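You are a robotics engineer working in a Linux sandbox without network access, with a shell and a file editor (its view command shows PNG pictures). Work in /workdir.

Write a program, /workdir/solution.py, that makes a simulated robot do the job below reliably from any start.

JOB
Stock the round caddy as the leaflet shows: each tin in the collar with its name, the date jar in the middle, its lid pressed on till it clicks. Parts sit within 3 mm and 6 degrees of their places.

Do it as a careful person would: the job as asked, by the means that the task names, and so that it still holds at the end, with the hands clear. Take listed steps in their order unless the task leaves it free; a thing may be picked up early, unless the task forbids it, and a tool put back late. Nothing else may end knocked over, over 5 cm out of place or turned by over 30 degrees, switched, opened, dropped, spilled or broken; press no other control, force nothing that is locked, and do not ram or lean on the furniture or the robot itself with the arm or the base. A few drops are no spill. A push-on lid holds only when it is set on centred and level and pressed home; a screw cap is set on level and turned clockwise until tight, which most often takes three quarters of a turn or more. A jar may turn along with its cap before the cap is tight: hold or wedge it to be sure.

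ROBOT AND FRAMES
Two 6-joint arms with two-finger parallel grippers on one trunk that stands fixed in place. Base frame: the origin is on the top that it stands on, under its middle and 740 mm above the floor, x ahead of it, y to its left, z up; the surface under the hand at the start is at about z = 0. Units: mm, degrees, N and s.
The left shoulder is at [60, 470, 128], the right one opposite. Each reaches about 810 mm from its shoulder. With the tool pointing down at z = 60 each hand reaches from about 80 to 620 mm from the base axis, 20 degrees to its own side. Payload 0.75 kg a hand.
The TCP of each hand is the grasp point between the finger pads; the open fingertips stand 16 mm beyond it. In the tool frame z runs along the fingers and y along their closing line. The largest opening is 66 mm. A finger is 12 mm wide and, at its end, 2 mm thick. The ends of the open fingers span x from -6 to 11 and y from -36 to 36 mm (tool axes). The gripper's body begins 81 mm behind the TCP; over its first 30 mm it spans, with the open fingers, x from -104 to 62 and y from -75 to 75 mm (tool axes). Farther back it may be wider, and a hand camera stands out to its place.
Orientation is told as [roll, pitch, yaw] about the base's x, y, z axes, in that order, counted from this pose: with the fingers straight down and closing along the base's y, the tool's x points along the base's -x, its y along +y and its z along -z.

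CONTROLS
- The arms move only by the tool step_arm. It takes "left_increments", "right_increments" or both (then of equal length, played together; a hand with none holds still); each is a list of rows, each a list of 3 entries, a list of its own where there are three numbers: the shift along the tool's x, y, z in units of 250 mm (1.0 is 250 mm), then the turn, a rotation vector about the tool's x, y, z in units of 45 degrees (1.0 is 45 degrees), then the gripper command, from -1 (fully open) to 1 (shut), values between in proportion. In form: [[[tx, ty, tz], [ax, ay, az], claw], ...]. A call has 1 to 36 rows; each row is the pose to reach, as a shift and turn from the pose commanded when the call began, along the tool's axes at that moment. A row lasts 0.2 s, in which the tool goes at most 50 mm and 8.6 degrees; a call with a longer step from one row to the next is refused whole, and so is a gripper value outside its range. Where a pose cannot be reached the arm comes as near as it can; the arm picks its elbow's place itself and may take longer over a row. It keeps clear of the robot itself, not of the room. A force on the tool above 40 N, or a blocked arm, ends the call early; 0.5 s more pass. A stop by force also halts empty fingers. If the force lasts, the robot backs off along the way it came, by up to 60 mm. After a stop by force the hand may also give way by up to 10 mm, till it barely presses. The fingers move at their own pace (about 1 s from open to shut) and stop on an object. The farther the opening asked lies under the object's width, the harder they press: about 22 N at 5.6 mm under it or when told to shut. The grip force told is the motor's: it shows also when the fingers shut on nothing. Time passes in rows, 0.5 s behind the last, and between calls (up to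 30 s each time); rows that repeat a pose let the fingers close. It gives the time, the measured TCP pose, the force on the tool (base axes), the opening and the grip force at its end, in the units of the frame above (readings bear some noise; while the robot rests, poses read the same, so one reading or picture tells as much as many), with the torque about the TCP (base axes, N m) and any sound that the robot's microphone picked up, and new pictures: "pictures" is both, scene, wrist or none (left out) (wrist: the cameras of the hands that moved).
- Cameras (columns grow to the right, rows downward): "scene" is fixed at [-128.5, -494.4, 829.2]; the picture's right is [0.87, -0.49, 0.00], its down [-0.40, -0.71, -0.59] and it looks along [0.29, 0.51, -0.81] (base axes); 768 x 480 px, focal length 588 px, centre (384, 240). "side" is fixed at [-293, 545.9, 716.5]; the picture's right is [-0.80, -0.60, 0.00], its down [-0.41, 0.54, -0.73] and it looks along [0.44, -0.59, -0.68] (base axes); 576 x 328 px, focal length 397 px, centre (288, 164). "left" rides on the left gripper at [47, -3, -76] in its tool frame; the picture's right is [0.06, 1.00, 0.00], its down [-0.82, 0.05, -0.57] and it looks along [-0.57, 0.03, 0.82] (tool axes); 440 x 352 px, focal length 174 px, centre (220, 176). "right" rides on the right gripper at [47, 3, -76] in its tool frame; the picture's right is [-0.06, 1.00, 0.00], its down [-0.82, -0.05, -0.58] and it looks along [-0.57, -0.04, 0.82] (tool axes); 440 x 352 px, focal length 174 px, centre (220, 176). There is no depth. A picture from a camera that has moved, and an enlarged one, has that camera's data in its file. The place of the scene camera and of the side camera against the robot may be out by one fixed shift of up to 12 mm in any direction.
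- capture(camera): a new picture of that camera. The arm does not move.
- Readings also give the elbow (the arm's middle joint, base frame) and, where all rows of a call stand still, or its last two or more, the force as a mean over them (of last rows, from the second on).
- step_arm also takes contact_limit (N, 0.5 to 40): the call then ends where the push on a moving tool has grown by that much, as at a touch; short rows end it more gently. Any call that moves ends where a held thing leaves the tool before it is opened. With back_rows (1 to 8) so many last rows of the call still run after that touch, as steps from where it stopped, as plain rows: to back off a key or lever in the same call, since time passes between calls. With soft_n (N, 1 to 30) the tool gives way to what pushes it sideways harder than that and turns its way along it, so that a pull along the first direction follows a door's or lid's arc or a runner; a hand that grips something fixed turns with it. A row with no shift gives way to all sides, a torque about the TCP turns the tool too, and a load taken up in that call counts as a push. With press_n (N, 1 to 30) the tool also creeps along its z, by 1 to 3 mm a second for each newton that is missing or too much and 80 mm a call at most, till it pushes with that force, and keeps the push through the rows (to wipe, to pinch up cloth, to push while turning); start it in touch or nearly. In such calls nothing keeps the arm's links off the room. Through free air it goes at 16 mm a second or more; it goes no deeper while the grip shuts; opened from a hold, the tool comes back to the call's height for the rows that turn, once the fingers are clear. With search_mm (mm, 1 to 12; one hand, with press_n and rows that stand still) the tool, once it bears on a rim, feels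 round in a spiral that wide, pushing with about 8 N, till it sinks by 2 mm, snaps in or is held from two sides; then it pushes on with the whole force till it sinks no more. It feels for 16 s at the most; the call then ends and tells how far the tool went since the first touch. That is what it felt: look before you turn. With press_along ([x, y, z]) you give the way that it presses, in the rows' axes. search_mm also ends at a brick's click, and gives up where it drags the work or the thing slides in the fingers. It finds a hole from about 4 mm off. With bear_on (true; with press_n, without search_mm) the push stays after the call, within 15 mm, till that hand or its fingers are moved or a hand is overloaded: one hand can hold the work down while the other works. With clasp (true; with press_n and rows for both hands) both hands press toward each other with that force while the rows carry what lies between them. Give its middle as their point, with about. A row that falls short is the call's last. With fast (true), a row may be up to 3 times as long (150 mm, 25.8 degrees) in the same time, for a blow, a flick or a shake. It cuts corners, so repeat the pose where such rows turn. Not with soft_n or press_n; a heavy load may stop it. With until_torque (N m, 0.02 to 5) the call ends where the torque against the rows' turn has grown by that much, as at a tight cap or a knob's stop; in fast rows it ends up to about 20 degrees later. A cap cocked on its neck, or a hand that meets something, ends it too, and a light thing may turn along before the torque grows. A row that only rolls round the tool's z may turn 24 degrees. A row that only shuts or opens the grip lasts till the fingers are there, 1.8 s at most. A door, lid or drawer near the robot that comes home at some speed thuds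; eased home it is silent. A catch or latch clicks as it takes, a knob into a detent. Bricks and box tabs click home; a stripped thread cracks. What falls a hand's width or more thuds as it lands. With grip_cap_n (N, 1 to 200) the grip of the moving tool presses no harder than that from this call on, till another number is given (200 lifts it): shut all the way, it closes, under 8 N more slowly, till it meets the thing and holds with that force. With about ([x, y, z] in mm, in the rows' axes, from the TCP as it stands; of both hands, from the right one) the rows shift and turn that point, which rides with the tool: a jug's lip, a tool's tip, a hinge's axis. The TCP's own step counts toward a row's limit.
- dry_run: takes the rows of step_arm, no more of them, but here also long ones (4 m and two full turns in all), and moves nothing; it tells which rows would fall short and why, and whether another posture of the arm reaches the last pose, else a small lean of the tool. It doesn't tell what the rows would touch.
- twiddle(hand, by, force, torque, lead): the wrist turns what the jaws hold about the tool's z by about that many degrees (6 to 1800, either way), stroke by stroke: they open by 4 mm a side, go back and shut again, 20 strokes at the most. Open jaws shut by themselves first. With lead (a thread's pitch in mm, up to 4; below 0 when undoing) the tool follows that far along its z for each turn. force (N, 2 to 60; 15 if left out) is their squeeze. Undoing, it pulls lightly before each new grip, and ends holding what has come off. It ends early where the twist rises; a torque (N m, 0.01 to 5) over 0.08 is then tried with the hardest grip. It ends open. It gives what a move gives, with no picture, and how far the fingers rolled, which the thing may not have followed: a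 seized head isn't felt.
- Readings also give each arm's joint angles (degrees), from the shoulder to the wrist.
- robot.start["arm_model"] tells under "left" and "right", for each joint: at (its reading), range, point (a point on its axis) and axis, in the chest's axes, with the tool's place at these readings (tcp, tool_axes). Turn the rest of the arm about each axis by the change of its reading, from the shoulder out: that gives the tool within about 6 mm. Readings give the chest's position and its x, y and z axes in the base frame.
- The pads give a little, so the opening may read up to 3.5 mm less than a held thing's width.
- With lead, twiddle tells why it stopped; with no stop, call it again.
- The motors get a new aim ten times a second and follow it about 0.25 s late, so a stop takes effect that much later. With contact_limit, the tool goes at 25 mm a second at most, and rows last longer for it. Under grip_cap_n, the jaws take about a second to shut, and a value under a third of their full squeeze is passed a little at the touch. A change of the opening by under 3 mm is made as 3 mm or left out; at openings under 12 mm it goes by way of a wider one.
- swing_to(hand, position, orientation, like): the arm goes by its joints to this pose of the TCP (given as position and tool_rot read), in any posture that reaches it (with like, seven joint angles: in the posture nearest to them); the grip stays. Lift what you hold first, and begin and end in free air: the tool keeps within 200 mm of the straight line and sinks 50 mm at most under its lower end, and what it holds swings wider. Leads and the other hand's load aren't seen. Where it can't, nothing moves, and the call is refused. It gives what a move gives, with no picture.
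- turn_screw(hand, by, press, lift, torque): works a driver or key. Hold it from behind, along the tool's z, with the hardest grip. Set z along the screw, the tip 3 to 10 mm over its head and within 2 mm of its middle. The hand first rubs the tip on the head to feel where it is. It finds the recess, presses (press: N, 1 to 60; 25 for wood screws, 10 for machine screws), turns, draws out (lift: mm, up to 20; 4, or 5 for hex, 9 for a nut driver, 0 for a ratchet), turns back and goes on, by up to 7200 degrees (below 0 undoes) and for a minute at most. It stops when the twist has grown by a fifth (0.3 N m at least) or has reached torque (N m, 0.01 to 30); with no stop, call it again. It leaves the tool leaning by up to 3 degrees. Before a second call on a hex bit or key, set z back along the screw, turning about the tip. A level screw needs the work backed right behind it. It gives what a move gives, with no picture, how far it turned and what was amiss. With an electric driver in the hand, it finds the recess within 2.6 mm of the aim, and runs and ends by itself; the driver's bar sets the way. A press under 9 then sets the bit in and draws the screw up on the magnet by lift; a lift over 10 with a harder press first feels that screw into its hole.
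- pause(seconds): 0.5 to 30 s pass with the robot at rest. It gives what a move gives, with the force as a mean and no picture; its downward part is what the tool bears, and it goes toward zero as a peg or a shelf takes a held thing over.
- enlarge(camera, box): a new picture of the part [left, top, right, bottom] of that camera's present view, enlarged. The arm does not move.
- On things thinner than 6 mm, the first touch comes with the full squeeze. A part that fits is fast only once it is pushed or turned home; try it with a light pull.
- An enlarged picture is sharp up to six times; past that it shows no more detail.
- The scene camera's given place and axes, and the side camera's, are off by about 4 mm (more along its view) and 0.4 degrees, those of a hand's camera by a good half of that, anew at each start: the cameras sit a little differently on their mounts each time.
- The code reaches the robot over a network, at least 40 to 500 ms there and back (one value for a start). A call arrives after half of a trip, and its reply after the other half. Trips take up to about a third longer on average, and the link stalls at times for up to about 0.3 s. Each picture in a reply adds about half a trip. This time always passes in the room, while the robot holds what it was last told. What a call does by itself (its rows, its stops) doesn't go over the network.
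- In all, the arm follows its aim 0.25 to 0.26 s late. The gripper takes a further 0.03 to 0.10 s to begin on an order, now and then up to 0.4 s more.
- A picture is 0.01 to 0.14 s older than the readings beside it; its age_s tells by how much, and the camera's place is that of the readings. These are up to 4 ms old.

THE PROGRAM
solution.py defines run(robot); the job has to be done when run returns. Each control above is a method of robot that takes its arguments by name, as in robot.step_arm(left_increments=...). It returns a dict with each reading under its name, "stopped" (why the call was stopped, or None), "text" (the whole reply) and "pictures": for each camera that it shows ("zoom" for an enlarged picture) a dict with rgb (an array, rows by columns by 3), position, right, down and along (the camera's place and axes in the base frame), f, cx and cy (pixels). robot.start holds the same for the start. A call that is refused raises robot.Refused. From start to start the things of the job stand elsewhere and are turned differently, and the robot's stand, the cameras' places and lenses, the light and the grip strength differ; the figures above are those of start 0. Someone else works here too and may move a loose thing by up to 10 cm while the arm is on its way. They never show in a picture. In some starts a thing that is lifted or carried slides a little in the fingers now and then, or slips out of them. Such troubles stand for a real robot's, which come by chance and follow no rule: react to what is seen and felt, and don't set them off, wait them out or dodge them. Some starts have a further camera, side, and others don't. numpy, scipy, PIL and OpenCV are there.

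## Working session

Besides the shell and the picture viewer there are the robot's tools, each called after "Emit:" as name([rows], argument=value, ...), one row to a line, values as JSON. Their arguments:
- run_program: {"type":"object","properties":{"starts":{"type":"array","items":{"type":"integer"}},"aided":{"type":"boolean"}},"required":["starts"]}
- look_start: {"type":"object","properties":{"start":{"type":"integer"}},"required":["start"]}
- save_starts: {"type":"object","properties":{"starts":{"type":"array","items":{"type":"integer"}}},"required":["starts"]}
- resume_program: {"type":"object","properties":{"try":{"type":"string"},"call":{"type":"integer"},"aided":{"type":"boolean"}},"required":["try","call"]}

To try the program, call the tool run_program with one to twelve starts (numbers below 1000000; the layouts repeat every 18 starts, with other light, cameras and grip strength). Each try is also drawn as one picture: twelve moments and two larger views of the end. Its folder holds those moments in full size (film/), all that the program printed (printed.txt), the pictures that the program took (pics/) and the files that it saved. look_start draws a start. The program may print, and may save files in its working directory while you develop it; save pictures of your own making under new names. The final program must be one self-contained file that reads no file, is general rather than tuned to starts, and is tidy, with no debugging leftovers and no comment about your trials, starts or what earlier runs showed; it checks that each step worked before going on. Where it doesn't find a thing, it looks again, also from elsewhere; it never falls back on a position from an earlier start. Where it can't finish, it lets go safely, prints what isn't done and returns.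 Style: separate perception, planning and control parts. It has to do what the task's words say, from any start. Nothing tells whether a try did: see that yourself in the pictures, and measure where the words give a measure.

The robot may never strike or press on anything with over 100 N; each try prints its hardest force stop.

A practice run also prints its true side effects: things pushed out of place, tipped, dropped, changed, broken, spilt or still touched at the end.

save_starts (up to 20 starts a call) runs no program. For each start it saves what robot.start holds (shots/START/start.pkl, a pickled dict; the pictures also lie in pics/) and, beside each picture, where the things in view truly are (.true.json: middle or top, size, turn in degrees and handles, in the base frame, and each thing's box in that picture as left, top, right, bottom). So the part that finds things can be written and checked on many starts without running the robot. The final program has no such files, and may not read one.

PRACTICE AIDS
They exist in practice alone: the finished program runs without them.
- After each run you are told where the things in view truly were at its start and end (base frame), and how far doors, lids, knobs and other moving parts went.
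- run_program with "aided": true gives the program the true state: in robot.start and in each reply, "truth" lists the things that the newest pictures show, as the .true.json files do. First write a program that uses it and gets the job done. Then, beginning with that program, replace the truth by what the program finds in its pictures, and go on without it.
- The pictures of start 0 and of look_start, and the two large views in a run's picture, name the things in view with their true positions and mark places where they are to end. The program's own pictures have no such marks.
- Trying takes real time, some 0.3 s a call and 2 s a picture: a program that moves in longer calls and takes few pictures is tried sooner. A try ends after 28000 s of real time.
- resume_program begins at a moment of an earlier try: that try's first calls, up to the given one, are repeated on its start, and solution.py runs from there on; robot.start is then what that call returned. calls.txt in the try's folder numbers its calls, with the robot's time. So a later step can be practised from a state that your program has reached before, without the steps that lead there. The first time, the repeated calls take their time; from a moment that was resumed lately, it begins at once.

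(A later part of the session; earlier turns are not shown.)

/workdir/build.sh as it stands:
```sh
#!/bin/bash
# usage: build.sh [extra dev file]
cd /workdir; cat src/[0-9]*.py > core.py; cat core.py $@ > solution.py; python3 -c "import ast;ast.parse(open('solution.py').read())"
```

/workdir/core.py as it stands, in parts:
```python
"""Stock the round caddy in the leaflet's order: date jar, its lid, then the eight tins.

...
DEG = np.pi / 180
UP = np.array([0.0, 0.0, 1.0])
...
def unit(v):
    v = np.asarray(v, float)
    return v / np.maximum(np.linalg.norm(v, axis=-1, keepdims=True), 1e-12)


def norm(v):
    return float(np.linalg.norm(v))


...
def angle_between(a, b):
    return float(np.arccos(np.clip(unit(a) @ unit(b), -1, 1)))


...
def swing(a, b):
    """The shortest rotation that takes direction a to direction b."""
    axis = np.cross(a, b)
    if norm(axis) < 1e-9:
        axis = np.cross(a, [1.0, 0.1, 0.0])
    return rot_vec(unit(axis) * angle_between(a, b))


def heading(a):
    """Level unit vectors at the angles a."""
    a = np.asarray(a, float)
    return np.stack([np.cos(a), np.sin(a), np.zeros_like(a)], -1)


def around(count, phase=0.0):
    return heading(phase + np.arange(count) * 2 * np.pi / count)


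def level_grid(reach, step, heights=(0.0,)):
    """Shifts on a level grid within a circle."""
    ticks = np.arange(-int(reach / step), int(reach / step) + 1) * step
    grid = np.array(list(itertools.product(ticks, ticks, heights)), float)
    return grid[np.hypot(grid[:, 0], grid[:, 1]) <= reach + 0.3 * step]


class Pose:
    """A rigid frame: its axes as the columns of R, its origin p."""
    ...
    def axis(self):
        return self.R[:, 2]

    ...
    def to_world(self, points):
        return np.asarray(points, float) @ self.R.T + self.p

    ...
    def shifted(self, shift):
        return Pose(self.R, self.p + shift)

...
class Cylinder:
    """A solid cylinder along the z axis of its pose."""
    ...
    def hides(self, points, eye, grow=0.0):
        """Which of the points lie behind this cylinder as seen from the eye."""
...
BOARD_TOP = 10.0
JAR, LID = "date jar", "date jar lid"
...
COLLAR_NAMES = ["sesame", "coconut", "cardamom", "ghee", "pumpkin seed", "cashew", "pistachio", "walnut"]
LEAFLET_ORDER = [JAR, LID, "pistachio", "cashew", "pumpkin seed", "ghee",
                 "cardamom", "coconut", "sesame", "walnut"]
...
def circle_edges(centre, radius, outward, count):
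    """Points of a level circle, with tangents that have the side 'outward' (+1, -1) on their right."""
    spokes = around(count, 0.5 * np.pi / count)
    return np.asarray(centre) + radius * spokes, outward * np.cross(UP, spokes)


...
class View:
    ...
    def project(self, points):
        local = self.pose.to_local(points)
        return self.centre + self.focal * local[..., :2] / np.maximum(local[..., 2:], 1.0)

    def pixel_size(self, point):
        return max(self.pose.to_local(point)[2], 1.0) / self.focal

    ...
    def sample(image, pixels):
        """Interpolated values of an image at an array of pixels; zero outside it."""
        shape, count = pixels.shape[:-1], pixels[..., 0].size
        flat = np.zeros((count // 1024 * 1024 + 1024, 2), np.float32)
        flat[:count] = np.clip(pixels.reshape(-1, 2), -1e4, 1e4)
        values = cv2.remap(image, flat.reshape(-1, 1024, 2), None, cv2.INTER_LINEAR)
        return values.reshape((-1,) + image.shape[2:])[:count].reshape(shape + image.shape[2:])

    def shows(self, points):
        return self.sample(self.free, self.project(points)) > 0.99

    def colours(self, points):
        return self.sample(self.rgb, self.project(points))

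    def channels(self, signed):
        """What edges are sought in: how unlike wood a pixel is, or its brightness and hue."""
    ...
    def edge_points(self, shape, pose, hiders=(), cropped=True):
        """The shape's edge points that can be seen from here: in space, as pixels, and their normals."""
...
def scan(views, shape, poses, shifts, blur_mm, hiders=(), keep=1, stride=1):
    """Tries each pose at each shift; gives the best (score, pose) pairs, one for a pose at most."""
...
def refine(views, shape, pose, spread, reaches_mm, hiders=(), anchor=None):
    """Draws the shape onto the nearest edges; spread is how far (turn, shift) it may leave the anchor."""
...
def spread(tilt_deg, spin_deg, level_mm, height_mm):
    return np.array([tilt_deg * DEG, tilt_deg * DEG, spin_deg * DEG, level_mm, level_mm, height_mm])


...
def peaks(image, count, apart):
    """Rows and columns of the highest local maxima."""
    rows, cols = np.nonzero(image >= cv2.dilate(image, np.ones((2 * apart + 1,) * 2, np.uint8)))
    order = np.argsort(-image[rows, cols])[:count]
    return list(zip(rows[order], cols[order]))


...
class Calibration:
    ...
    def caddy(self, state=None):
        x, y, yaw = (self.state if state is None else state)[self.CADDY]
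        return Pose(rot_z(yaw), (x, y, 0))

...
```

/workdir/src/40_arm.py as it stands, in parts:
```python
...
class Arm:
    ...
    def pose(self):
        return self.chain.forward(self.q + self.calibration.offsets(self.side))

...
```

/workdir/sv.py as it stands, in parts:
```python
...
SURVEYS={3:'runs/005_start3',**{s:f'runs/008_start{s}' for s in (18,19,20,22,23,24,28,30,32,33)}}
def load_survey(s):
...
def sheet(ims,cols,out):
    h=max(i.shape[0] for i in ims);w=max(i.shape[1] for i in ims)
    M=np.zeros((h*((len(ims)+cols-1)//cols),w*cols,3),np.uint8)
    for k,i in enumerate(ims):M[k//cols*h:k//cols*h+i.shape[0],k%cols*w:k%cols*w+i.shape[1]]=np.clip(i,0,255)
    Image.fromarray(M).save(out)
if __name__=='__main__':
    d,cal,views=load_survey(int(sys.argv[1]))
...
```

View /workdir/v/a.png

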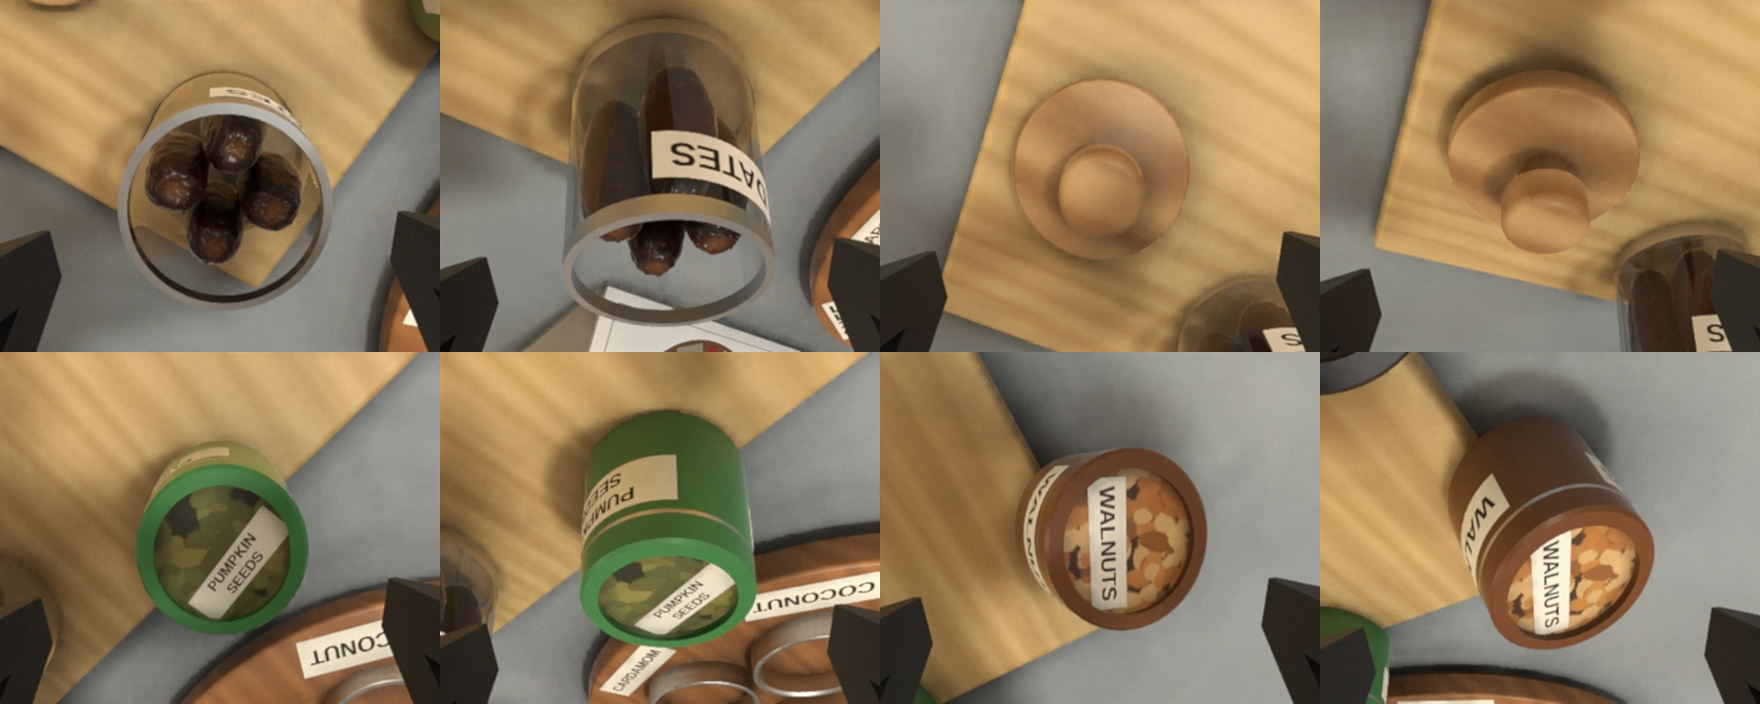

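```bash
cd /workdir && cat > src/12_shapes.py <<'EOF'

class TurnedShape:
    """A solid of revolution over its frame's origin: drums (radius, low, high) and marks on its top."""
    signed = False

    def __init__(self, drums, rings, telling):
        self.drums = [Cylinder(Pose(), *drum) for drum in drums]
        self.radius, self.height = max(d.radius for d in self.drums), self.drums[-1].high
        self.telling = telling  # the rings (radius, height) that show best from above
        circles = [circle_edges(z * UP, r, 1, int(1.5 * r)) for r, z in telling + rings]
        self.rings = [np.vstack(part) for part in zip(*circles)]

    def solids(self, pose):
        return [Cylinder(pose, d.radius, d.low, d.high) for d in self.drums]

    def edges(self, eye):
        points, tangents = [self.rings[0]], [self.rings[1]]
        bearing, away = np.arctan2(eye[1], eye[0]), np.hypot(eye[0], eye[1])
        for drum in self.drums:
            if away > 1.3 * drum.radius:
                heights = np.arange(drum.low + 2, drum.high - 1, 4.5)
                for side in (-1, 1):
                    rim = drum.radius * heading(bearing + side * np.arccos(drum.radius / away))
                    points.append(rim + np.outer(heights, UP))
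                    tangents.append(np.tile(UP, (len(heights), 1)))
        points, tangents = np.vstack(points), np.vstack(tangents)
        seen = ~np.any([drum.hides(points, eye, -0.8) for drum in self.drums], axis=0)
        return points[seen], tangents[seen]

    def resting(self, axis, place, floor):
        """Its pose with this axis, its middle over the place, and its lowest point on the floor."""
        across = np.hypot(axis[0], axis[1])
        lowest = min(z * axis[2] - d.radius * across for d in self.drums for z in (d.low, d.high))
        return Pose(swing(UP, axis), np.r_[(place - 0.5 * self.height * axis)[:2], floor - lowest])

    def middle(self, pose):
        return pose.to_world(0.5 * self.height * UP)


TIN_SHAPE = TurnedShape([(25, 0, 46)], [(25, 0.5)], [(24.9, 45.3), (20, 46)])
JAR_SHAPE = TurnedShape([(29, 0, 66)], [(29, 61), (28.5, 0.5)], [(29, 66), (25.5, 66)])
LID_SHAPE = TurnedShape([(25, 0, 8), (29, 8, 15), (8, 15, 24), (12, 24, 35)],
                        [(29, 8.5), (12, 25)], [(28.8, 14.7), (11.5, 33.5)])
SHAPES = {name: {JAR: JAR_SHAPE, LID: LID_SHAPE}.get(name, TIN_SHAPE) for name in LEAFLET_ORDER}
EOF
cat > src/24_parts.py <<'EOF'

# ======================================================================================
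# Perception: the parts
# ======================================================================================

class EdgeSweep:
    """The edges of several views, cast onto level planes; those of real things add up at their height."""
    STEP, PLANE = 2.0, 50.0

    def __init__(self, views, centre, half):
        self.corner = np.array([centre[0] - half[0], centre[1] - half[1]])
        self.size = tuple(int(2 * h / self.STEP) + 1 for h in half)
        self.fields, self.levels = [], {}
        for view in views:
            eye = view.pose.p
            if eye[2] < 150:
                continue
            ticks = np.arange(-1.6, 1.6, self.STEP / (eye[2] - self.PLANE)) * (eye[2] - self.PLANE)
            xs, ys = (eye[k] + ticks[np.abs(eye[k] + ticks - centre[k]) < half[k] + 60] for k in (0, 1))
            if min(len(xs), len(ys)) < 10:
                continue
            points = np.stack([*np.meshgrid(xs, ys), np.full((len(ys), len(xs)), self.PLANE)], -1)
            pixels = view.project(points)
            image = view.sample(view.channels(False), pixels)
            gx, gy = (cv2.Sobel(image, cv2.CV_32F, *d, scale=0.125) for d in ((1, 0), (0, 1)))
            xx, yy, xy = (gx * gx).sum(2), (gy * gy).sum(2), (gx * gy).sum(2)
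            weight = cv2.erode(1.0 * (view.sample(view.free, pixels) > 0.99), np.ones((3, 3)))
            weight *= unit(eye - points)[..., 2] ** 3 * min(250 / eye[2], 1)
            field = np.dstack([(xx - yy) / (xx + yy + 12), 2 * xy / (xx + yy + 12), np.ones_like(xx)])
            self.fields.append((eye, np.array([xs[0], ys[0]]), (field * weight[..., None]).astype(np.float32)))

    def level(self, height):
        height = 2 * round(height / 2)
        if height not in self.levels:
            total = np.zeros(self.size[::-1] + (3,), np.float32)
            for eye, corner, field in self.fields:
                scale = (eye[2] - self.PLANE) / (eye[2] - height)
                shift = (eye[:2] + scale * (self.corner - eye[:2]) - corner) / self.STEP
                total += cv2.warpAffine(field, np.c_[scale * np.eye(2), shift], self.size,
                                        flags=cv2.INTER_LINEAR | cv2.WARP_INVERSE_MAP)
            total = cv2.GaussianBlur(total, (0, 0), 0.5)
            self.levels[height] = [np.pad(total[..., k] / (total[..., 2] + 0.25), 30) for k in (0, 1)]
        return self.levels[height]

    def ring_scores(self, shape, pose):
        """How well the shape's telling rings meet edges, for the pose shifted to each cell."""
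        total, count = np.zeros(self.size[::-1], np.float32), 0
        for radius, height in shape.telling:
            points, tangents = circle_edges(height * UP, radius, 1, int(radius))
            for point, tangent in zip(pose.to_world(points), tangents @ pose.R.T):
                twice = 2 * np.arctan2(tangent[1], tangent[0])
                col, row = np.round(point[:2] / self.STEP).astype(int) + 30
                for image, share in zip(self.level(point[2]), (np.cos(twice), np.sin(twice))):
                    total -= np.float32(share) * image[row:row + self.size[1], col:col + self.size[0]]
                count += 1
        return total / count

    def seeds(self, shape, count):
        """The likeliest poses of the shape: on the table, on a board, or leaning over a board's edge."""
        poses = [shape.resting(UP, np.zeros(3), floor) for floor in (0, BOARD_TOP)]
        poses += [shape.resting(np.cos(tilt) * UP + np.sin(tilt) * way, np.zeros(3), 0)
                  for tilt, ways in ((14 * DEG, 8), (23 * DEG, 12)) for way in around(ways)]
        scores = np.array([self.ring_scores(shape, pose) for pose in poses])
        best = scores.max(0)
        return [(float(best[row, col]), poses[scores[:, row, col].argmax()]
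                 .shifted(np.r_[self.corner + self.STEP * np.array([col, row]), 0]))
                for row, col in peaks(best, count, 10)]
EOF
./build.sh && cat > t_seed.py <<'EOF'
from sv import *
import time
def truths(d):
    return {t['name'].replace(' tin',''):t for t in d['start']['truth']}
if __name__=='__main__':
  for s in (list(map(int,sys.argv[1:])) or SURVEYS):
    d,cal,views=load_survey(s);T=truths(d);t0=time.time()
    sw=EdgeSweep(views,(280,0),(330,520))
    print('start',s,'gauge',cal.caddy().p[:2]-T['round caddy']['centre'][:2])
    for shape,n in((TIN_SHAPE,14),(JAR_SHAPE,5),(LID_SHAPE,6)):
        out=[]
        for sc,p in sw.seeds(shape,n+14):
            m=shape.middle(p)
            if norm((m-cal.caddy().p)[:2])<150: continue
            nm=min((k for k in T if k in SHAPES),key=lambda k:norm(m[:2]-T[k]['centre'][:2]));e=norm(m[:2]-T[nm]['centre'][:2])
            out.append('%s %.2f'%((nm[-5:]+'(%d,%d/%d)'%(e,angle_between(p.axis,UP)/DEG,T[nm]['tilt'])) if e<25 else '--',sc))
        print('  ',' '.join(out[:n]))
    print('   t',round(time.time()-t0,1))
EOF
python3 t_seed.py
```

```text
start 3 gauge [7.27 0.16]
   achio(8,0/0) 0.81  seed(8,0/0) 0.78 ashew(9,0/0) 0.77 damom(9,14/15) 0.75 esame(7,22/23) 0.72 alnut(6,0/12) 0.68 ghee(9,0/0) 0.67 conut(8,0/0) 0.65 e jar(8,0/0) 0.37 -- 0.28 -- 0.27 -- 0.24 -- 0.23 -- 0.22
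   e jar(8,0/0) 0.68 ashew(8,22/0) 0.48 ashew(21,22/0) 0.48  seed(9,22/0) 0.47 achio(12,22/0) 0.47
   damom(13,22/15) 0.49 conut(8,22/0) 0.48 r lid(8,0/0) 0.48  seed(12,22/0) 0.47 ashew(7,22/0) 0.45 alnut(8,22/12) 0.44
   t 1.7
start 18 gauge [0.59 2.35]
   esame(1,0/0) 0.83 ashew(2,0/0) 0.77 achio(1,22/22) 0.76  seed(1,0/0) 0.66 damom(1,14/14) 0.61 alnut(1,14/15) 0.59 conut(2,0/0) 0.58 ghee(2,14/24) 0.57 e jar(4,0/0) 0.36 r lid(8,0/0) 0.25 -- 0.25 -- 0.25 -- 0.23 -- 0.23
   e jar(1,0/0) 0.65 ashew(18,22/0) 0.50 alnut(21,22/15) 0.49 ghee(18,22/24) 0.48 ashew(12,22/0) 0.45
   achio(12,22/22) 0.55 conut(4,22/0) 0.48 r lid(0,14/0) 0.47 damom(15,14/14) 0.46 ashew(4,22/0) 0.45 esame(1,22/0) 0.43
   t 1.7
start 19 gauge [-5.17 -2.76]
   esame(7,0/0) 0.84 achio(5,0/0) 0.80 ashew(7,0/0) 0.80  seed(5,0/0) 0.77 damom(6,22/26) 0.70 alnut(9,14/18) 0.69 ghee(8,0/0) 0.67 conut(7,0/0) 0.61 e jar(15,22/0) 0.29 -- 0.24 r lid(15,0/0) 0.24 -- 0.23 -- 0.23 -- 0.22
   e jar(7,0/0) 0.49 ashew(14,22/0) 0.46 achio(13,0/0) 0.46 ghee(21,22/0) 0.45 -- 0.44
   conut(7,22/0) 0.54 r lid(6,0/0) 0.48 achio(5,22/0) 0.46 ashew(5,22/0) 0.46 esame(4,22/0) 0.42 ghee(4,22/0) 0.41
   t 1.8
start 20 gauge [ 1.14 -0.82]
   esame(3,0/0) 0.82  seed(1,0/0) 0.81 achio(3,0/0) 0.79 ashew(2,0/0) 0.78 alnut(2,14/22) 0.72 damom(4,0/0) 0.69 ghee(2,0/0) 0.66 conut(3,0/0) 0.61 -- 0.24 r lid(15,0/0) 0.24 -- 0.23 -- 0.22 -- 0.22 -- 0.22
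   e jar(2,0/0) 0.55 ashew(18,22/0) 0.52 esame(5,0/0) 0.49 ghee(17,22/0) 0.47 ghee(15,22/0) 0.46
   damom(4,22/0) 0.51 conut(1,22/0) 0.47 achio(1,22/0) 0.44 ashew(0,22/0) 0.44  seed(5,22/0) 0.43 esame(3,22/0) 0.43
   t 1.8
start 22 gauge [-2.25 -0.29]
   ashew(4,0/0) 0.82  seed(1,0/0) 0.80 achio(4,0/0) 0.78 esame(2,14/18) 0.73 alnut(1,14/14) 0.73 damom(1,0/0) 0.70 ghee(2,0/0) 0.69 conut(9,0/16) 0.60 e jar(2,0/0) 0.31 -- 0.25 -- 0.24 r lid(8,0/0) 0.24 -- 0.23 -- 0.22
   e jar(2,0/0) 0.62 ashew(6,0/0) 0.53  seed(1,0/0) 0.45 achio(15,22/0) 0.43 esame(16,22/18) 0.42
   ashew(2,22/0) 0.53 r lid(2,0/0) 0.52 damom(7,22/0) 0.52  seed(1,22/0) 0.46 conut(1,14/16) 0.45 achio(6,22/0) 0.42
   t 1.7
start 23 gauge [ 7.13 -4.21]
   ashew(11,0/0) 0.83  seed(5,0/0) 0.82 esame(11,0/0) 0.81 achio(10,0/0) 0.79 damom(4,14/19) 0.73 alnut(3,0/0) 0.72 ghee(8,0/0) 0.70 conut(11,14/12) 0.54 r lid(12,14/0) 0.27 -- 0.26 -- 0.24 -- 0.23 -- 0.22 -- 0.21
   ashew(10,22/0) 0.54 esame(5,0/0) 0.50 achio(8,0/0) 0.49 ghee(6,0/0) 0.47  seed(12,22/0) 0.43
   r lid(5,0/0) 0.55 conut(14,14/12) 0.46 ashew(20,0/0) 0.43 damom(5,22/19) 0.43 ghee(18,14/0) 0.43  seed(8,22/0) 0.42
   t 1.7
start 24 gauge [0.62 1.84]
   ashew(4,0/0) 0.81 achio(1,0/0) 0.80  seed(1,0/0) 0.80 damom(2,0/0) 0.72 ghee(2,0/0) 0.72 alnut(1,14/15) 0.68 conut(2,0/0) 0.65 esame(4,14/24) 0.58 e jar(17,0/20) 0.26 r lid(6,22/0) 0.24 -- 0.22 -- 0.21 -- 0.21 -- 0.20
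   e jar(3,22/20) 0.53 achio(14,22/0) 0.47 conut(18,22/0) 0.44 damom(16,22/0) 0.44 conut(11,22/0) 0.43
   r lid(1,0/0) 0.49 conut(4,22/0) 0.47 damom(4,22/0) 0.45 ghee(4,22/0) 0.43 achio(3,22/0) 0.42 ashew(1,22/0) 0.40
   t 1.8
start 28 gauge [-0.16 -2.06]
    seed(2,0/0) 0.81 achio(2,0/0) 0.80 ashew(2,0/0) 0.79 damom(4,0/0) 0.74 esame(4,22/18) 0.73 alnut(2,0/0) 0.70 ghee(4,14/19) 0.69 conut(3,14/21) 0.47 e jar(3,22/0) 0.27 -- 0.26 r lid(17,0/0) 0.25 -- 0.25 -- 0.24 -- 0.23
   ashew(4,0/0) 0.48 achio(4,0/0) 0.44  seed(2,0/0) 0.41 alnut(14,22/0) 0.41 esame(16,22/18) 0.41
   r lid(4,0/0) 0.54 damom(1,22/0) 0.51 achio(7,22/0) 0.48  seed(2,22/0) 0.44 ghee(3,22/19) 0.43 ashew(2,22/0) 0.43
   t 1.7
start 30 gauge [-1.24 -2.75]
   achio(2,0/0) 0.80  seed(2,0/0) 0.79 ashew(4,14/0) 0.73 damom(4,0/0) 0.72 esame(5,22/18) 0.70 alnut(3,0/0) 0.69 ghee(2,0/0) 0.65 -- 0.27 -- 0.26 -- 0.25 -- 0.24 -- 0.22 conut(22,22/0) 0.22 -- 0.21
   ghee(15,14/0) 0.51 achio(5,0/0) 0.51 ashew(14,0/0) 0.44  seed(10,0/0) 0.43 alnut(12,22/0) 0.38
   damom(4,22/0) 0.50 achio(2,22/0) 0.49 ghee(6,22/0) 0.46 ashew(2,22/0) 0.45  seed(2,22/0) 0.45 r lid(4,0/0) 0.45
   t 1.7
start 32 gauge [-3.05 -1.68]
   esame(2,0/0) 0.80 achio(5,0/0) 0.78 damom(2,0/0) 0.76 ashew(3,0/0) 0.72 alnut(2,0/0) 0.70 ghee(2,14/0) 0.62 conut(1,14/15) 0.56  seed(3,0/0) 0.41 -- 0.25 e jar(9,22/0) 0.24 r lid(15,22/0) 0.24 -- 0.24 -- 0.23 -- 0.23
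   e jar(3,0/0) 0.58 achio(7,0/0) 0.50 esame(8,0/0) 0.49 ashew(24,22/0) 0.43 ghee(20,14/0) 0.37
   damom(3,22/0) 0.54 r lid(3,0/0) 0.53 ashew(1,22/0) 0.48 conut(10,22/15) 0.47 achio(2,22/0) 0.44 alnut(3,22/0) 0.41
   t 1.9
start 33 gauge [-1.57 -2.57]
   achio(2,0/0) 0.80 ashew(4,0/0) 0.79  seed(4,0/0) 0.76 esame(3,0/0) 0.74 ghee(2,14/17) 0.74 alnut(2,0/0) 0.68 conut(3,0/0) 0.66 damom(4,0/0) 0.64 e jar(5,0/0) 0.40 -- 0.23 -- 0.22 r lid(17,22/0) 0.21 -- 0.21 -- 0.21
   e jar(4,0/0) 0.69 achio(5,0/0) 0.53  seed(19,22/0) 0.49 esame(1,0/0) 0.45 conut(16,22/0) 0.41
   conut(4,22/0) 0.50 achio(1,22/0) 0.49  seed(5,22/0) 0.47 damom(5,22/0) 0.47 alnut(4,22/0) 0.46 ghee(1,22/17) 0.46
   t 2.0
```

```bash
cd /workdir && cat > t_fit.py <<'EOF'
from t_seed import *
def draw(view,shape,pose,scale=4,half=45):
    c=view.project(shape.middle(pose));h=int(half/view.pixel_size(shape.middle(pose)))+2
    s=110/h
    M=np.array([[s,0,110-s*c[0]],[0,s,110-s*c[1]]])
    im=cv2.warpAffine(view.rgb,M,(220,220),flags=cv2.INTER_CUBIC).clip(0,255).astype(np.uint8)
    _,px,_=view.edge_points(shape,pose)
    for p in px*s+M[:,2]: cv2.circle(im,(int(round(p[0])),int(round(p[1]))),0,(0,255,255),-1)
    return im
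def best_views(views,p,n=4):
    vs=[v for v in views if v.shows(p+25*around(6)).all()]
    return sorted(vs,key=lambda v:v.pixel_size(p)/unit(v.pose.p-p)[2])[:n]
if __name__=='__main__':
  ims=[]
  for s in (list(map(int,sys.argv[1:])) or SURVEYS):
    d,cal,views=load_survey(s);T=truths(d);t0=time.time()
    sw=EdgeSweep(views,(280,0),(330,520));taken=[]
    print('start',s)
    for shape,n in((TIN_SHAPE,10),(JAR_SHAPE,3),(LID_SHAPE,3)):
        out=[];new=[]
        for sc,p in sw.seeds(shape,90):
            m=shape.middle(p)
            if norm((m-cal.caddy().p)[:2])<150 or any(norm((m-t)[:2])<45 for t in taken): continue
            if len(out)>=n:break
            vs=best_views(views,m)
            f=refine(vs,shape,p,spread(10,1,8,6),(5,4,3,2,1.5,1.2));m=shape.middle(f.pose)
            nm=min((k for k in T if k in SHAPES),key=lambda k:norm(m[:2]-T[k]['centre'][:2]));e=norm(m[:2]-T[nm]['centre'][:2])
            out.append('%s %.2f,%.2f'%((nm[-5:]+'(%d,z%.1f,%d/%d)'%(e,m[2]-T[nm]['centre'][2],angle_between(f.pose.axis,UP)/DEG,T[nm]['tilt'])) if e<25 else '--',sc,f.support))
            if sc>.44:new.append(m)
            if shape is LID_SHAPE and nm==LID and e<25: ims+=[draw(v,shape,f.pose) for v in vs[:2]]
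        taken+=new
        print('  ',' '.join(out))
    print('   t',round(time.time()-t0,1))
  sheet(ims,8,'v/a.png')
EOF
python3 t_fit.py
```

```text
start 3
   achio(8,z-0.0,0/0) 0.81,0.77  seed(8,z-1.6,1/0) 0.78,0.66 ashew(8,z-1.1,0/0) 0.77,0.70 damom(8,z-0.2,13/15) 0.75,0.67 esame(8,z0.3,22/23) 0.72,0.74 alnut(6,z-3.6,4/12) 0.68,0.57 ghee(8,z0.3,0/0) 0.67,0.70 conut(8,z0.7,0/0) 0.65,0.68 e jar(9,z-10.4,2/0) 0.37,0.51 -- 0.28,0.53
   e jar(7,z0.0,0/0) 0.68,0.67 -- 0.25,0.42 -- 0.25,0.42
   r lid(8,z-2.8,0/0) 0.48,0.62 -- 0.25,0.54 -- 0.24,0.43
   t 2.3
start 18
   esame(2,z-1.9,1/0) 0.83,0.68 ashew(0,z0.6,2/0) 0.77,0.64 achio(1,z0.5,21/22) 0.76,0.64  seed(0,z-0.9,1/0) 0.66,0.57 damom(0,z-0.8,14/14) 0.61,0.66 alnut(0,z-0.1,14/15) 0.59,0.73 conut(3,z0.3,4/0) 0.58,0.72 ghee(2,z-1.5,16/24) 0.57,0.64 e jar(4,z-9.7,1/0) 0.36,0.51 r lid(8,z-5.7,3/0) 0.25,0.36
   e jar(0,z-0.6,0/0) 0.65,0.59 -- 0.25,0.52 -- 0.24,0.45
   r lid(0,z-5.3,6/0) 0.47,0.54 -- 0.21,0.50 -- 0.21,0.42
   t 2.2
start 19
   esame(6,z0.4,1/0) 0.84,0.68 achio(5,z0.2,1/0) 0.80,0.75 ashew(5,z0.1,1/0) 0.80,0.73  seed(5,z-0.3,1/0) 0.77,0.58 damom(5,z-0.5,26/26) 0.70,0.69 alnut(6,z-2.3,15/18) 0.69,0.60 ghee(6,z1.1,1/0) 0.67,0.68 conut(6,z1.2,1/0) 0.61,0.72 e jar(16,z-11.4,24/0) 0.29,0.49 -- 0.24,0.46
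   e jar(6,z0.0,0/0) 0.49,0.58 -- 0.25,0.29 -- 0.22,0.42
   r lid(5,z-1.6,1/0) 0.48,0.60 -- 0.25,0.46 -- 0.24,0.47
   t 2.1
start 20
   esame(2,z0.6,1/0) 0.82,0.73  seed(0,z0.6,0/0) 0.81,0.79 achio(1,z0.6,0/0) 0.79,0.66 ashew(1,z0.5,1/0) 0.78,0.73 alnut(1,z-2.8,13/22) 0.72,0.60 damom(4,z0.8,4/0) 0.69,0.57 ghee(2,z1.0,1/0) 0.66,0.72 conut(2,z1.6,1/0) 0.61,0.76 -- 0.24,0.49 r lid(15,z-4.8,1/0) 0.24,0.40
   e jar(1,z-2.2,2/0) 0.55,0.63 -- 0.23,0.33 -- 0.21,0.43
   r lid(4,z-0.6,1/0) 0.42,0.57 -- 0.23,0.51 -- 0.22,0.53
   t 2.3
start 22
   ashew(2,z0.1,1/0) 0.82,0.76  seed(1,z-1.1,0/0) 0.80,0.68 achio(3,z-0.4,1/0) 0.78,0.71 esame(2,z0.0,16/18) 0.73,0.67 alnut(2,z-0.9,13/14) 0.73,0.66 damom(1,z0.3,0/0) 0.70,0.65 ghee(3,z0.7,1/0) 0.69,0.71 conut(6,z-0.8,7/16) 0.60,0.57 e jar(0,z-9.1,3/0) 0.31,0.43 -- 0.25,0.48
   e jar(0,z-2.3,0/0) 0.62,0.59 -- 0.25,0.42 -- 0.24,0.23
   r lid(1,z-3.4,0/0) 0.52,0.66 -- 0.24,0.37 -- 0.23,0.46
   t 2.3
start 23
   ashew(12,z0.9,0/0) 0.83,0.70  seed(5,z-0.8,2/0) 0.82,0.62 esame(11,z1.6,1/0) 0.81,0.71 achio(10,z1.3,1/0) 0.79,0.68 damom(2,z0.0,18/19) 0.73,0.64 alnut(3,z-0.1,0/0) 0.72,0.63 ghee(9,z1.5,1/0) 0.70,0.61 conut(11,z3.7,12/12) 0.54,0.63 r lid(12,z-0.6,15/0) 0.27,0.36 -- 0.26,0.52
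   e jar(6,z-0.2,0/0) 0.36,0.66 -- 0.25,0.42 -- 0.23,0.51
   r lid(5,z-1.6,1/0) 0.55,0.67 e jar(2,z-16.3,28/0) 0.28,0.54 -- 0.25,0.43
   t 2.2
start 24
   ashew(3,z0.0,0/0) 0.81,0.75 achio(1,z-1.0,1/0) 0.80,0.74  seed(2,z-0.1,1/0) 0.80,0.62 damom(2,z-1.0,0/0) 0.72,0.67 ghee(2,z-0.1,2/0) 0.72,0.70 alnut(0,z-0.7,15/15) 0.68,0.58 conut(3,z1.1,3/0) 0.65,0.72 esame(5,z-4.5,13/24) 0.58,0.57 e jar(16,z-4.8,2/20) 0.26,0.53 r lid(6,z1.8,22/0) 0.24,0.33
   e jar(1,z-1.4,19/20) 0.53,0.59 -- 0.22,0.29 -- 0.21,0.43
   r lid(2,z-1.1,2/0) 0.49,0.52 -- 0.24,0.48 -- 0.22,0.30
   t 2.2
start 28
    seed(2,z0.5,1/0) 0.81,0.62 achio(3,z-0.7,1/0) 0.80,0.74 ashew(2,z-0.2,0/0) 0.79,0.67 damom(2,z-1.0,1/0) 0.74,0.65 esame(3,z0.6,19/18) 0.73,0.61 alnut(3,z-2.1,6/0) 0.70,0.63 ghee(2,z-1.3,14/19) 0.69,0.59 conut(2,z1.6,19/21) 0.47,0.78 e jar(3,z-11.8,21/0) 0.27,0.55 -- 0.26,0.43
   e jar(3,z0.9,0/0) 0.37,0.61 -- 0.24,0.39 -- 0.22,0.39
   r lid(3,z-0.9,0/0) 0.54,0.67 e jar(4,z-29.5,2/0) 0.31,0.50 -- 0.28,0.30
   t 2.0
start 30
   achio(2,z-1.2,1/0) 0.80,0.69  seed(2,z-1.3,1/0) 0.79,0.66 ashew(5,z-6.2,15/0) 0.73,0.56 damom(4,z-0.6,3/0) 0.72,0.60 esame(2,z0.5,18/18) 0.70,0.61 alnut(3,z0.8,0/0) 0.69,0.71 ghee(2,z0.7,1/0) 0.65,0.69 -- 0.27,0.39 -- 0.26,0.47 -- 0.25,0.50
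   e jar(2,z-0.3,0/0) 0.37,0.60 -- 0.27,0.22 -- 0.27,0.46
   r lid(3,z1.7,0/0) 0.45,0.54 e jar(5,z-18.3,26/0) 0.29,0.55 -- 0.25,0.51
   t 2.0
start 32
   esame(2,z-0.7,1/0) 0.80,0.49 achio(2,z-0.9,3/0) 0.78,0.55 damom(2,z-0.3,1/0) 0.76,0.70 ashew(3,z0.8,1/0) 0.72,0.55 alnut(1,z-1.4,2/0) 0.70,0.76 ghee(3,z-4.3,16/0) 0.62,0.53 conut(3,z1.1,10/15) 0.56,0.54  seed(6,z-3.1,0/0) 0.41,0.63 -- 0.25,0.44 e jar(8,z-12.8,22/0) 0.24,0.51
   e jar(2,z-0.3,0/0) 0.58,0.62 -- 0.25,0.44 -- 0.25,0.50
   r lid(1,z-3.7,0/0) 0.53,0.72 -- 0.24,0.46  seed(7,z-10.8,23/0) 0.23,0.52
   t 2.1
start 33
   achio(3,z-2.0,3/0) 0.80,0.72 ashew(2,z-0.9,0/0) 0.79,0.75  seed(4,z-0.7,0/0) 0.76,0.64 esame(3,z-1.0,0/0) 0.74,0.72 ghee(2,z-0.8,16/17) 0.74,0.75 alnut(3,z-1.7,0/0) 0.68,0.68 conut(2,z-2.0,0/0) 0.66,0.74 damom(4,z0.3,0/0) 0.64,0.70 e jar(5,z-11.0,2/0) 0.40,0.53 -- 0.23,0.45
   e jar(3,z-1.8,0/0) 0.69,0.54 -- 0.22,0.47 r lid(17,z3.9,2/0) 0.21,0.27
   r lid(3,z-3.1,2/0) 0.46,0.65 -- 0.25,0.52 -- 0.23,0.34
   t 2.1
```

View /workdir/v/a.png

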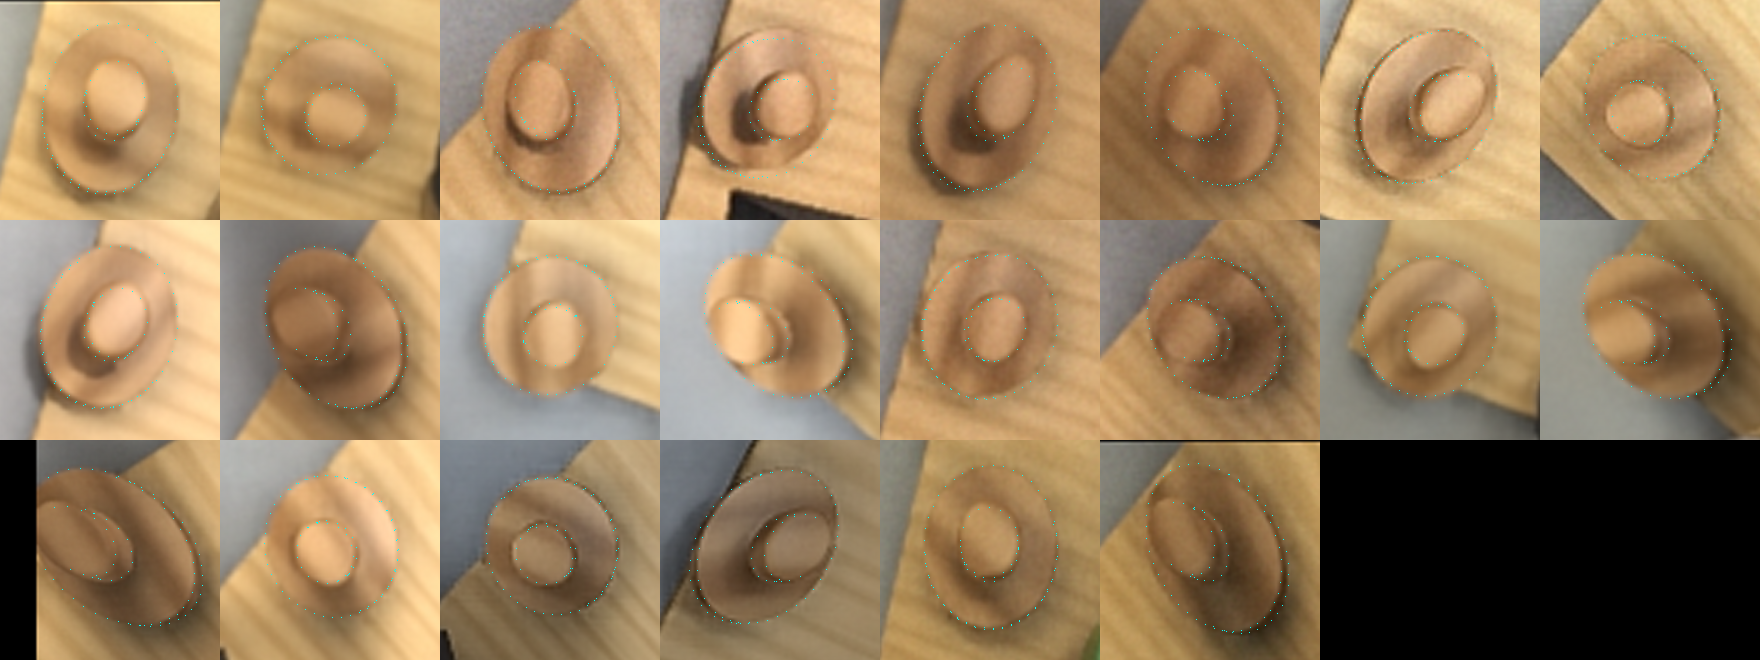

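```bash
cd /workdir && python3 - <<'EOF'
import re
s=open('src/24_parts.py').read()
s=s.replace('''        poses = [shape.resting(UP, np.zeros(3), floor) for floor in (0, BOARD_TOP)]
        poses += [shape.resting(np.cos(tilt) * UP + np.sin(tilt) * way, np.zeros(3), 0)
                  for tilt, ways in ((14 * DEG, 8), (23 * DEG, 12)) for way in around(ways)]
''','''        poses = stances(shape, np.zeros(3))
''')
s=s.replace('''class EdgeSweep:''','''def stances(shape, place):
    """Ways to stand with the top over a place: on the table, on a board, or leaning over a board's edge."""
    poses = [shape.resting(UP, place, floor) for floor in (0, BOARD_TOP)]
    poses += [shape.resting(np.cos(tilt) * UP + np.sin(tilt) * way, place, 0)
              for tilt, ways in ((14 * DEG, 8), (23 * DEG, 12)) for way in around(ways)]
    return [pose.shifted((place - pose.to_world(shape.telling[0][1] * UP)) * [1, 1, 0]) for pose in poses]


class EdgeSweep:''')
s=s.replace('''"""The likeliest poses of the shape: on the table, on a board, or leaning over a board's edge."""''','''"""The likeliest poses of the shape with their scores."""''')
s+='''

def best_views(views, point, count=4):
    """The views that show the point largest and most nearly from above."""
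    showing = [view for view in views if view.shows(point + 22 * around(6)).sum() >= 5]
    return sorted(showing, key=lambda view: view.pixel_size(point) / unit(view.pose.p - point)[2])[:count]


def agreement(views, shape, pose, hiders=()):
    """How well the pictures' edges run along the shape's, from about 0 for chance to 1."""
    return scan(views, shape, [pose], np.zeros((1, 3)), 0.6, hiders)[0][0]


def settle(views, shape, poses, doubt_mm, hiders=(), loose=spread(5, 1, 8, 2.5), keep=5):
    """The best (agreement, pose) that the shape takes on from any of these poses."""
    step = max(1.5, doubt_mm / 6)
    fits = [refine(views, shape, pose, loose, (3, 2.5, 2, 1.5, 1.2, 1, 0.8), hiders).pose
            for _, pose in scan(views, shape, poses, level_grid(doubt_mm, step), step, hiders, keep)]
    return max(((agreement(views, shape, pose, hiders), pose) for pose in fits), key=lambda fit: fit[0])


def tin_colours(views, pose):
    """The colours of a tin's top ring and of its window, the label being white."""
    ring, window = [], []
    for view in views:
        rim = pose.to_world(22.6 * around(24) + 46 * UP)
        inside = pose.to_world(level_grid(16, 2.0, (45,)))
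        ring += list(view.colours(rim)[view.shows(rim)])
        window += list(view.colours(inside)[view.shows(inside)])
    window = np.array(window)
    white = np.median(window[window.min(1) >= np.percentile(window.min(1), 88)], 0)
    return np.median(ring, 0), np.median(window, 0), white
'''
open('src/24_parts.py','w').write(s)
EOF
./build.sh; cat > t_fit2.py <<'EOF'
from t_fit import *
res=[]
for s in (list(map(int,sys.argv[1:])) or SURVEYS):
    d,cal,views=load_survey(s);T=truths(d);t0=time.time()
    sw=EdgeSweep(views,(280,0),(330,520));taken=[]
    print('start',s)
    for shape,n in((TIN_SHAPE,10),(JAR_SHAPE,2),(LID_SHAPE,2)):
        out=[];new=[]
        for sc,p in sw.seeds(shape,90):
            m=shape.middle(p)
            if norm((m-cal.caddy().p)[:2])<150 or any(norm((m-t)[:2])<45 for t in taken): continue
            if len(out)>=n:break
            vs=best_views(views,m)
            if not vs: continue
            a,p=settle(vs,shape,stances(shape,p.to_world(shape.telling[0][1]*UP)),6);m=shape.middle(p)
            nm=min((k for k in T if k in SHAPES),key=lambda k:norm(m[:2]-T[k]['centre'][:2]));e=norm(m[:2]-T[nm]['centre'][:2])
            out.append('%s %.2f,%.2f'%((nm[-5:]+'(z%.0f,%d/%d)'%(m[2]-T[nm]['centre'][2],angle_between(p.axis,UP)/DEG,T[nm]['tilt'])) if e<25 else '--',sc,a))
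            if sc>.40 and SHAPES[nm] is shape:
                new.append(m)
                if shape is TIN_SHAPE: res.append((nm,s,*tin_colours(vs,p)))
        taken+=new
        print('  ',' '.join(out))
    print('   t',round(time.time()-t0,1))
pickle.dump(res,open('cols.pkl','wb'))
for nm in COLLAR_NAMES:
    r=np.array([[x[2]/x[4],x[3]/x[4],x[4]] for x in res if x[0]==nm]);print(nm,len(r),r.mean(0).ravel(),r.std(0).ravel())
EOF
python3 t_fit2.py
```

```text
start 3
   achio(z-0,0/0) 0.81,0.83  seed(z-2,1/0) 0.78,0.83 ashew(z-1,0/0) 0.77,0.67 damom(z-0,13/15) 0.75,0.72 esame(z0,22/23) 0.72,0.80 alnut(z-2,11/12) 0.68,0.76 ghee(z1,0/0) 0.67,0.73 conut(z1,0/0) 0.65,0.65 e jar(z-10,1/0) 0.37,0.39 -- 0.28,0.28
   e jar(z0,0/0) 0.68,0.71 -- 0.26,0.24
   r lid(z-3,0/0) 0.48,0.55 -- 0.26,0.28
   t 3.8
start 18
   esame(z-2,1/0) 0.83,0.82 ashew(z1,1/0) 0.77,0.78 achio(z1,21/22) 0.76,0.70  seed(z-1,1/0) 0.66,0.69 damom(z-0,15/14) 0.61,0.65 alnut(z-0,14/15) 0.59,0.69 conut(z0,3/0) 0.58,0.70 ghee(z-1,23/24) 0.57,0.65 e jar(z-14,13/0) 0.36,0.44 ghee(z0,23/24) 0.25,0.23
   e jar(z-0,0/0) 0.65,0.65 -- 0.25,0.23
   r lid(z-5,8/0) 0.50,0.49 -- 0.21,0.22
   t 3.3
start 19
   esame(z0,1/0) 0.84,0.86 achio(z0,1/0) 0.80,0.85 ashew(z0,1/0) 0.80,0.81  seed(z-1,0/0) 0.77,0.80 damom(z-1,23/26) 0.70,0.63 alnut(z0,19/18) 0.70,0.74 ghee(z1,1/0) 0.67,0.72 conut(z1,1/0) 0.61,0.64 e jar(z-14,13/0) 0.29,0.33 -- 0.24,0.28
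   e jar(z0,0/0) 0.49,0.58 -- 0.25,0.24
   r lid(z-1,2/0) 0.48,0.48 -- 0.26,0.32
   t 3.8
start 20
   esame(z1,1/0) 0.82,0.83  seed(z1,0/0) 0.81,0.85 achio(z1,0/0) 0.79,0.82 ashew(z1,1/0) 0.78,0.78 alnut(z1,21/22) 0.72,0.78 damom(z-1,2/0) 0.69,0.65 ghee(z1,1/0) 0.66,0.65 conut(z2,1/0) 0.61,0.64 -- 0.25,0.25 r lid(z2,23/0) 0.24,0.26
   e jar(z-2,1/0) 0.55,0.59 -- 0.24,0.22
   r lid(z-5,7/0) 0.42,0.47 -- 0.23,0.28
   t 4.0
start 22
   ashew(z0,1/0) 0.82,0.87  seed(z-1,1/0) 0.80,0.84 achio(z-0,1/0) 0.78,0.80 esame(z0,16/18) 0.73,0.82 alnut(z-1,14/14) 0.72,0.77 damom(z0,0/0) 0.70,0.67 ghee(z1,1/0) 0.69,0.72 conut(z1,14/16) 0.61,0.65 e jar(z-12,2/0) 0.31,0.39 -- 0.27,0.29
   e jar(z-2,0/0) 0.62,0.67 -- 0.26,0.29
   r lid(z-3,1/0) 0.52,0.55 -- 0.24,0.29
   t 4.1
start 23
   ashew(z1,0/0) 0.83,0.85  seed(z-1,2/0) 0.82,0.83 esame(z2,1/0) 0.81,0.84 achio(z1,1/0) 0.79,0.80 damom(z1,19/19) 0.73,0.72 alnut(z-0,0/0) 0.72,0.76 ghee(z1,1/0) 0.70,0.69 conut(z4,13/12) 0.53,0.54 r lid(z4,22/0) 0.27,0.32 -- 0.25,0.29
   e jar(z-0,0/0) 0.36,0.65 -- 0.26,0.31
   r lid(z-2,0/0) 0.55,0.62 e jar(z-16,25/0) 0.28,0.46
   t 4.1
start 24
   ashew(z0,0/0) 0.81,0.83 achio(z-1,0/0) 0.80,0.84  seed(z-0,0/0) 0.80,0.77 damom(z-1,0/0) 0.72,0.77 ghee(z0,1/0) 0.72,0.70 alnut(z-0,15/15) 0.68,0.70 conut(z1,3/0) 0.65,0.66 esame(z-1,23/24) 0.57,0.75 e jar(z-9,23/20) 0.26,0.27 r lid(z-1,15/0) 0.24,0.21
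   e jar(z0,20/20) 0.54,0.55 -- 0.22,0.16
   r lid(z-4,1/0) 0.49,0.49 -- 0.24,0.34
   t 4.0
start 28
    seed(z-0,1/0) 0.81,0.84 achio(z-1,1/0) 0.80,0.86 ashew(z-0,0/0) 0.79,0.80 damom(z-1,2/0) 0.74,0.73 esame(z-0,16/18) 0.73,0.79 alnut(z-1,4/0) 0.70,0.74 ghee(z1,17/19) 0.69,0.72 conut(z1,19/21) 0.48,0.68 e jar(z-12,22/0) 0.27,0.37 -- 0.25,0.19
   e jar(z1,0/0) 0.37,0.60 -- 0.24,0.16
   r lid(z-1,0/0) 0.54,0.58 e jar(z-21,14/0) 0.31,0.43
   t 4.4
start 30
   achio(z-1,1/0) 0.80,0.81  seed(z-1,1/0) 0.79,0.81 ashew(z-1,1/0) 0.73,0.69 damom(z-1,2/0) 0.72,0.70 esame(z-0,16/18) 0.71,0.80 alnut(z1,0/0) 0.69,0.74 ghee(z1,1/0) 0.65,0.68 -- 0.28,0.33 -- 0.26,0.28 -- 0.26,0.28
   e jar(z0,0/0) 0.37,0.54 -- 0.26,0.24
   r lid(z1,0/0) 0.45,0.52 e jar(z-17,25/0) 0.30,0.45
   t 4.1
start 32
   esame(z-0,3/0) 0.80,0.79 achio(z-1,1/0) 0.78,0.80 damom(z-0,1/0) 0.76,0.78 ashew(z-0,0/0) 0.72,0.72 alnut(z-1,2/0) 0.70,0.76 ghee(z-0,0/0) 0.61,0.60 conut(z-2,13/15) 0.56,0.60  seed(z-3,0/0) 0.41,0.67 -- 0.26,0.31 e jar(z-14,13/0) 0.25,0.31
   e jar(z-0,0/0) 0.58,0.66 -- 0.25,0.26
   r lid(z-4,0/0) 0.53,0.60 -- 0.23,0.26
   t 4.2
start 33
   achio(z-2,2/0) 0.80,0.76 ashew(z-1,0/0) 0.79,0.85  seed(z-1,0/0) 0.76,0.81 esame(z-1,0/0) 0.74,0.80 ghee(z-0,18/17) 0.73,0.79 alnut(z-2,0/0) 0.68,0.71 conut(z-2,1/0) 0.66,0.66 damom(z0,1/0) 0.64,0.68 e jar(z-12,20/0) 0.40,0.41 -- 0.22,0.21
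   e jar(z-0,2/0) 0.69,0.64 -- 0.22,0.21
   r lid(z-3,1/0) 0.46,0.49 -- 0.25,0.30
   t 4.3
sesame 11 [  0.68   0.31   0.31   0.87   0.8    0.7  227.22 211.6  187.33] [ 0.05  0.08  0.09  0.03  0.04  0.06 22.58 29.27 29.07]
coconut 10 [  0.85   0.85   0.86   0.84   0.82   0.8  236.46 229.09 215.87] [ 0.12  0.12  0.12  0.07  0.07  0.07 14.33 18.44 24.54]
cardamom 11 [  0.34   0.32   0.32   0.68   0.6    0.53 236.53 231.67 218.82] [ 0.04  0.05  0.06  0.11  0.09  0.08 24.01 28.19 33.4 ]
ghee 11 [  0.95   0.81   0.41   0.95   0.87   0.64 227.37 218.97 190.28] [ 0.05  0.05  0.08  0.06  0.05  0.05 24.6  29.95 31.79]
pumpkin seed 11 [  0.4    0.58   0.39   0.62   0.6    0.44 234.62 228.15 213.24] [ 0.07  0.07  0.05  0.06  0.06  0.06 23.76 27.53 32.9 ]
cashew 11 [  0.35   0.42   0.64   0.87   0.81   0.73 234.6  224.26 203.14] [ 0.05  0.02  0.06  0.08  0.05  0.04 16.97 22.84 28.57]
pistachio 11 [  0.54   0.35   0.59   0.66   0.66   0.48 237.32 229.93 210.37] [ 0.04  0.02  0.02  0.05  0.08  0.04 14.93 19.43 23.75]
walnut 11 [  0.54   0.38   0.29   0.86   0.74   0.6  242.14 235.04 221.51] [ 0.06  0.04  0.04  0.06  0.06  0.05 18.49 21.99 26.79]
```

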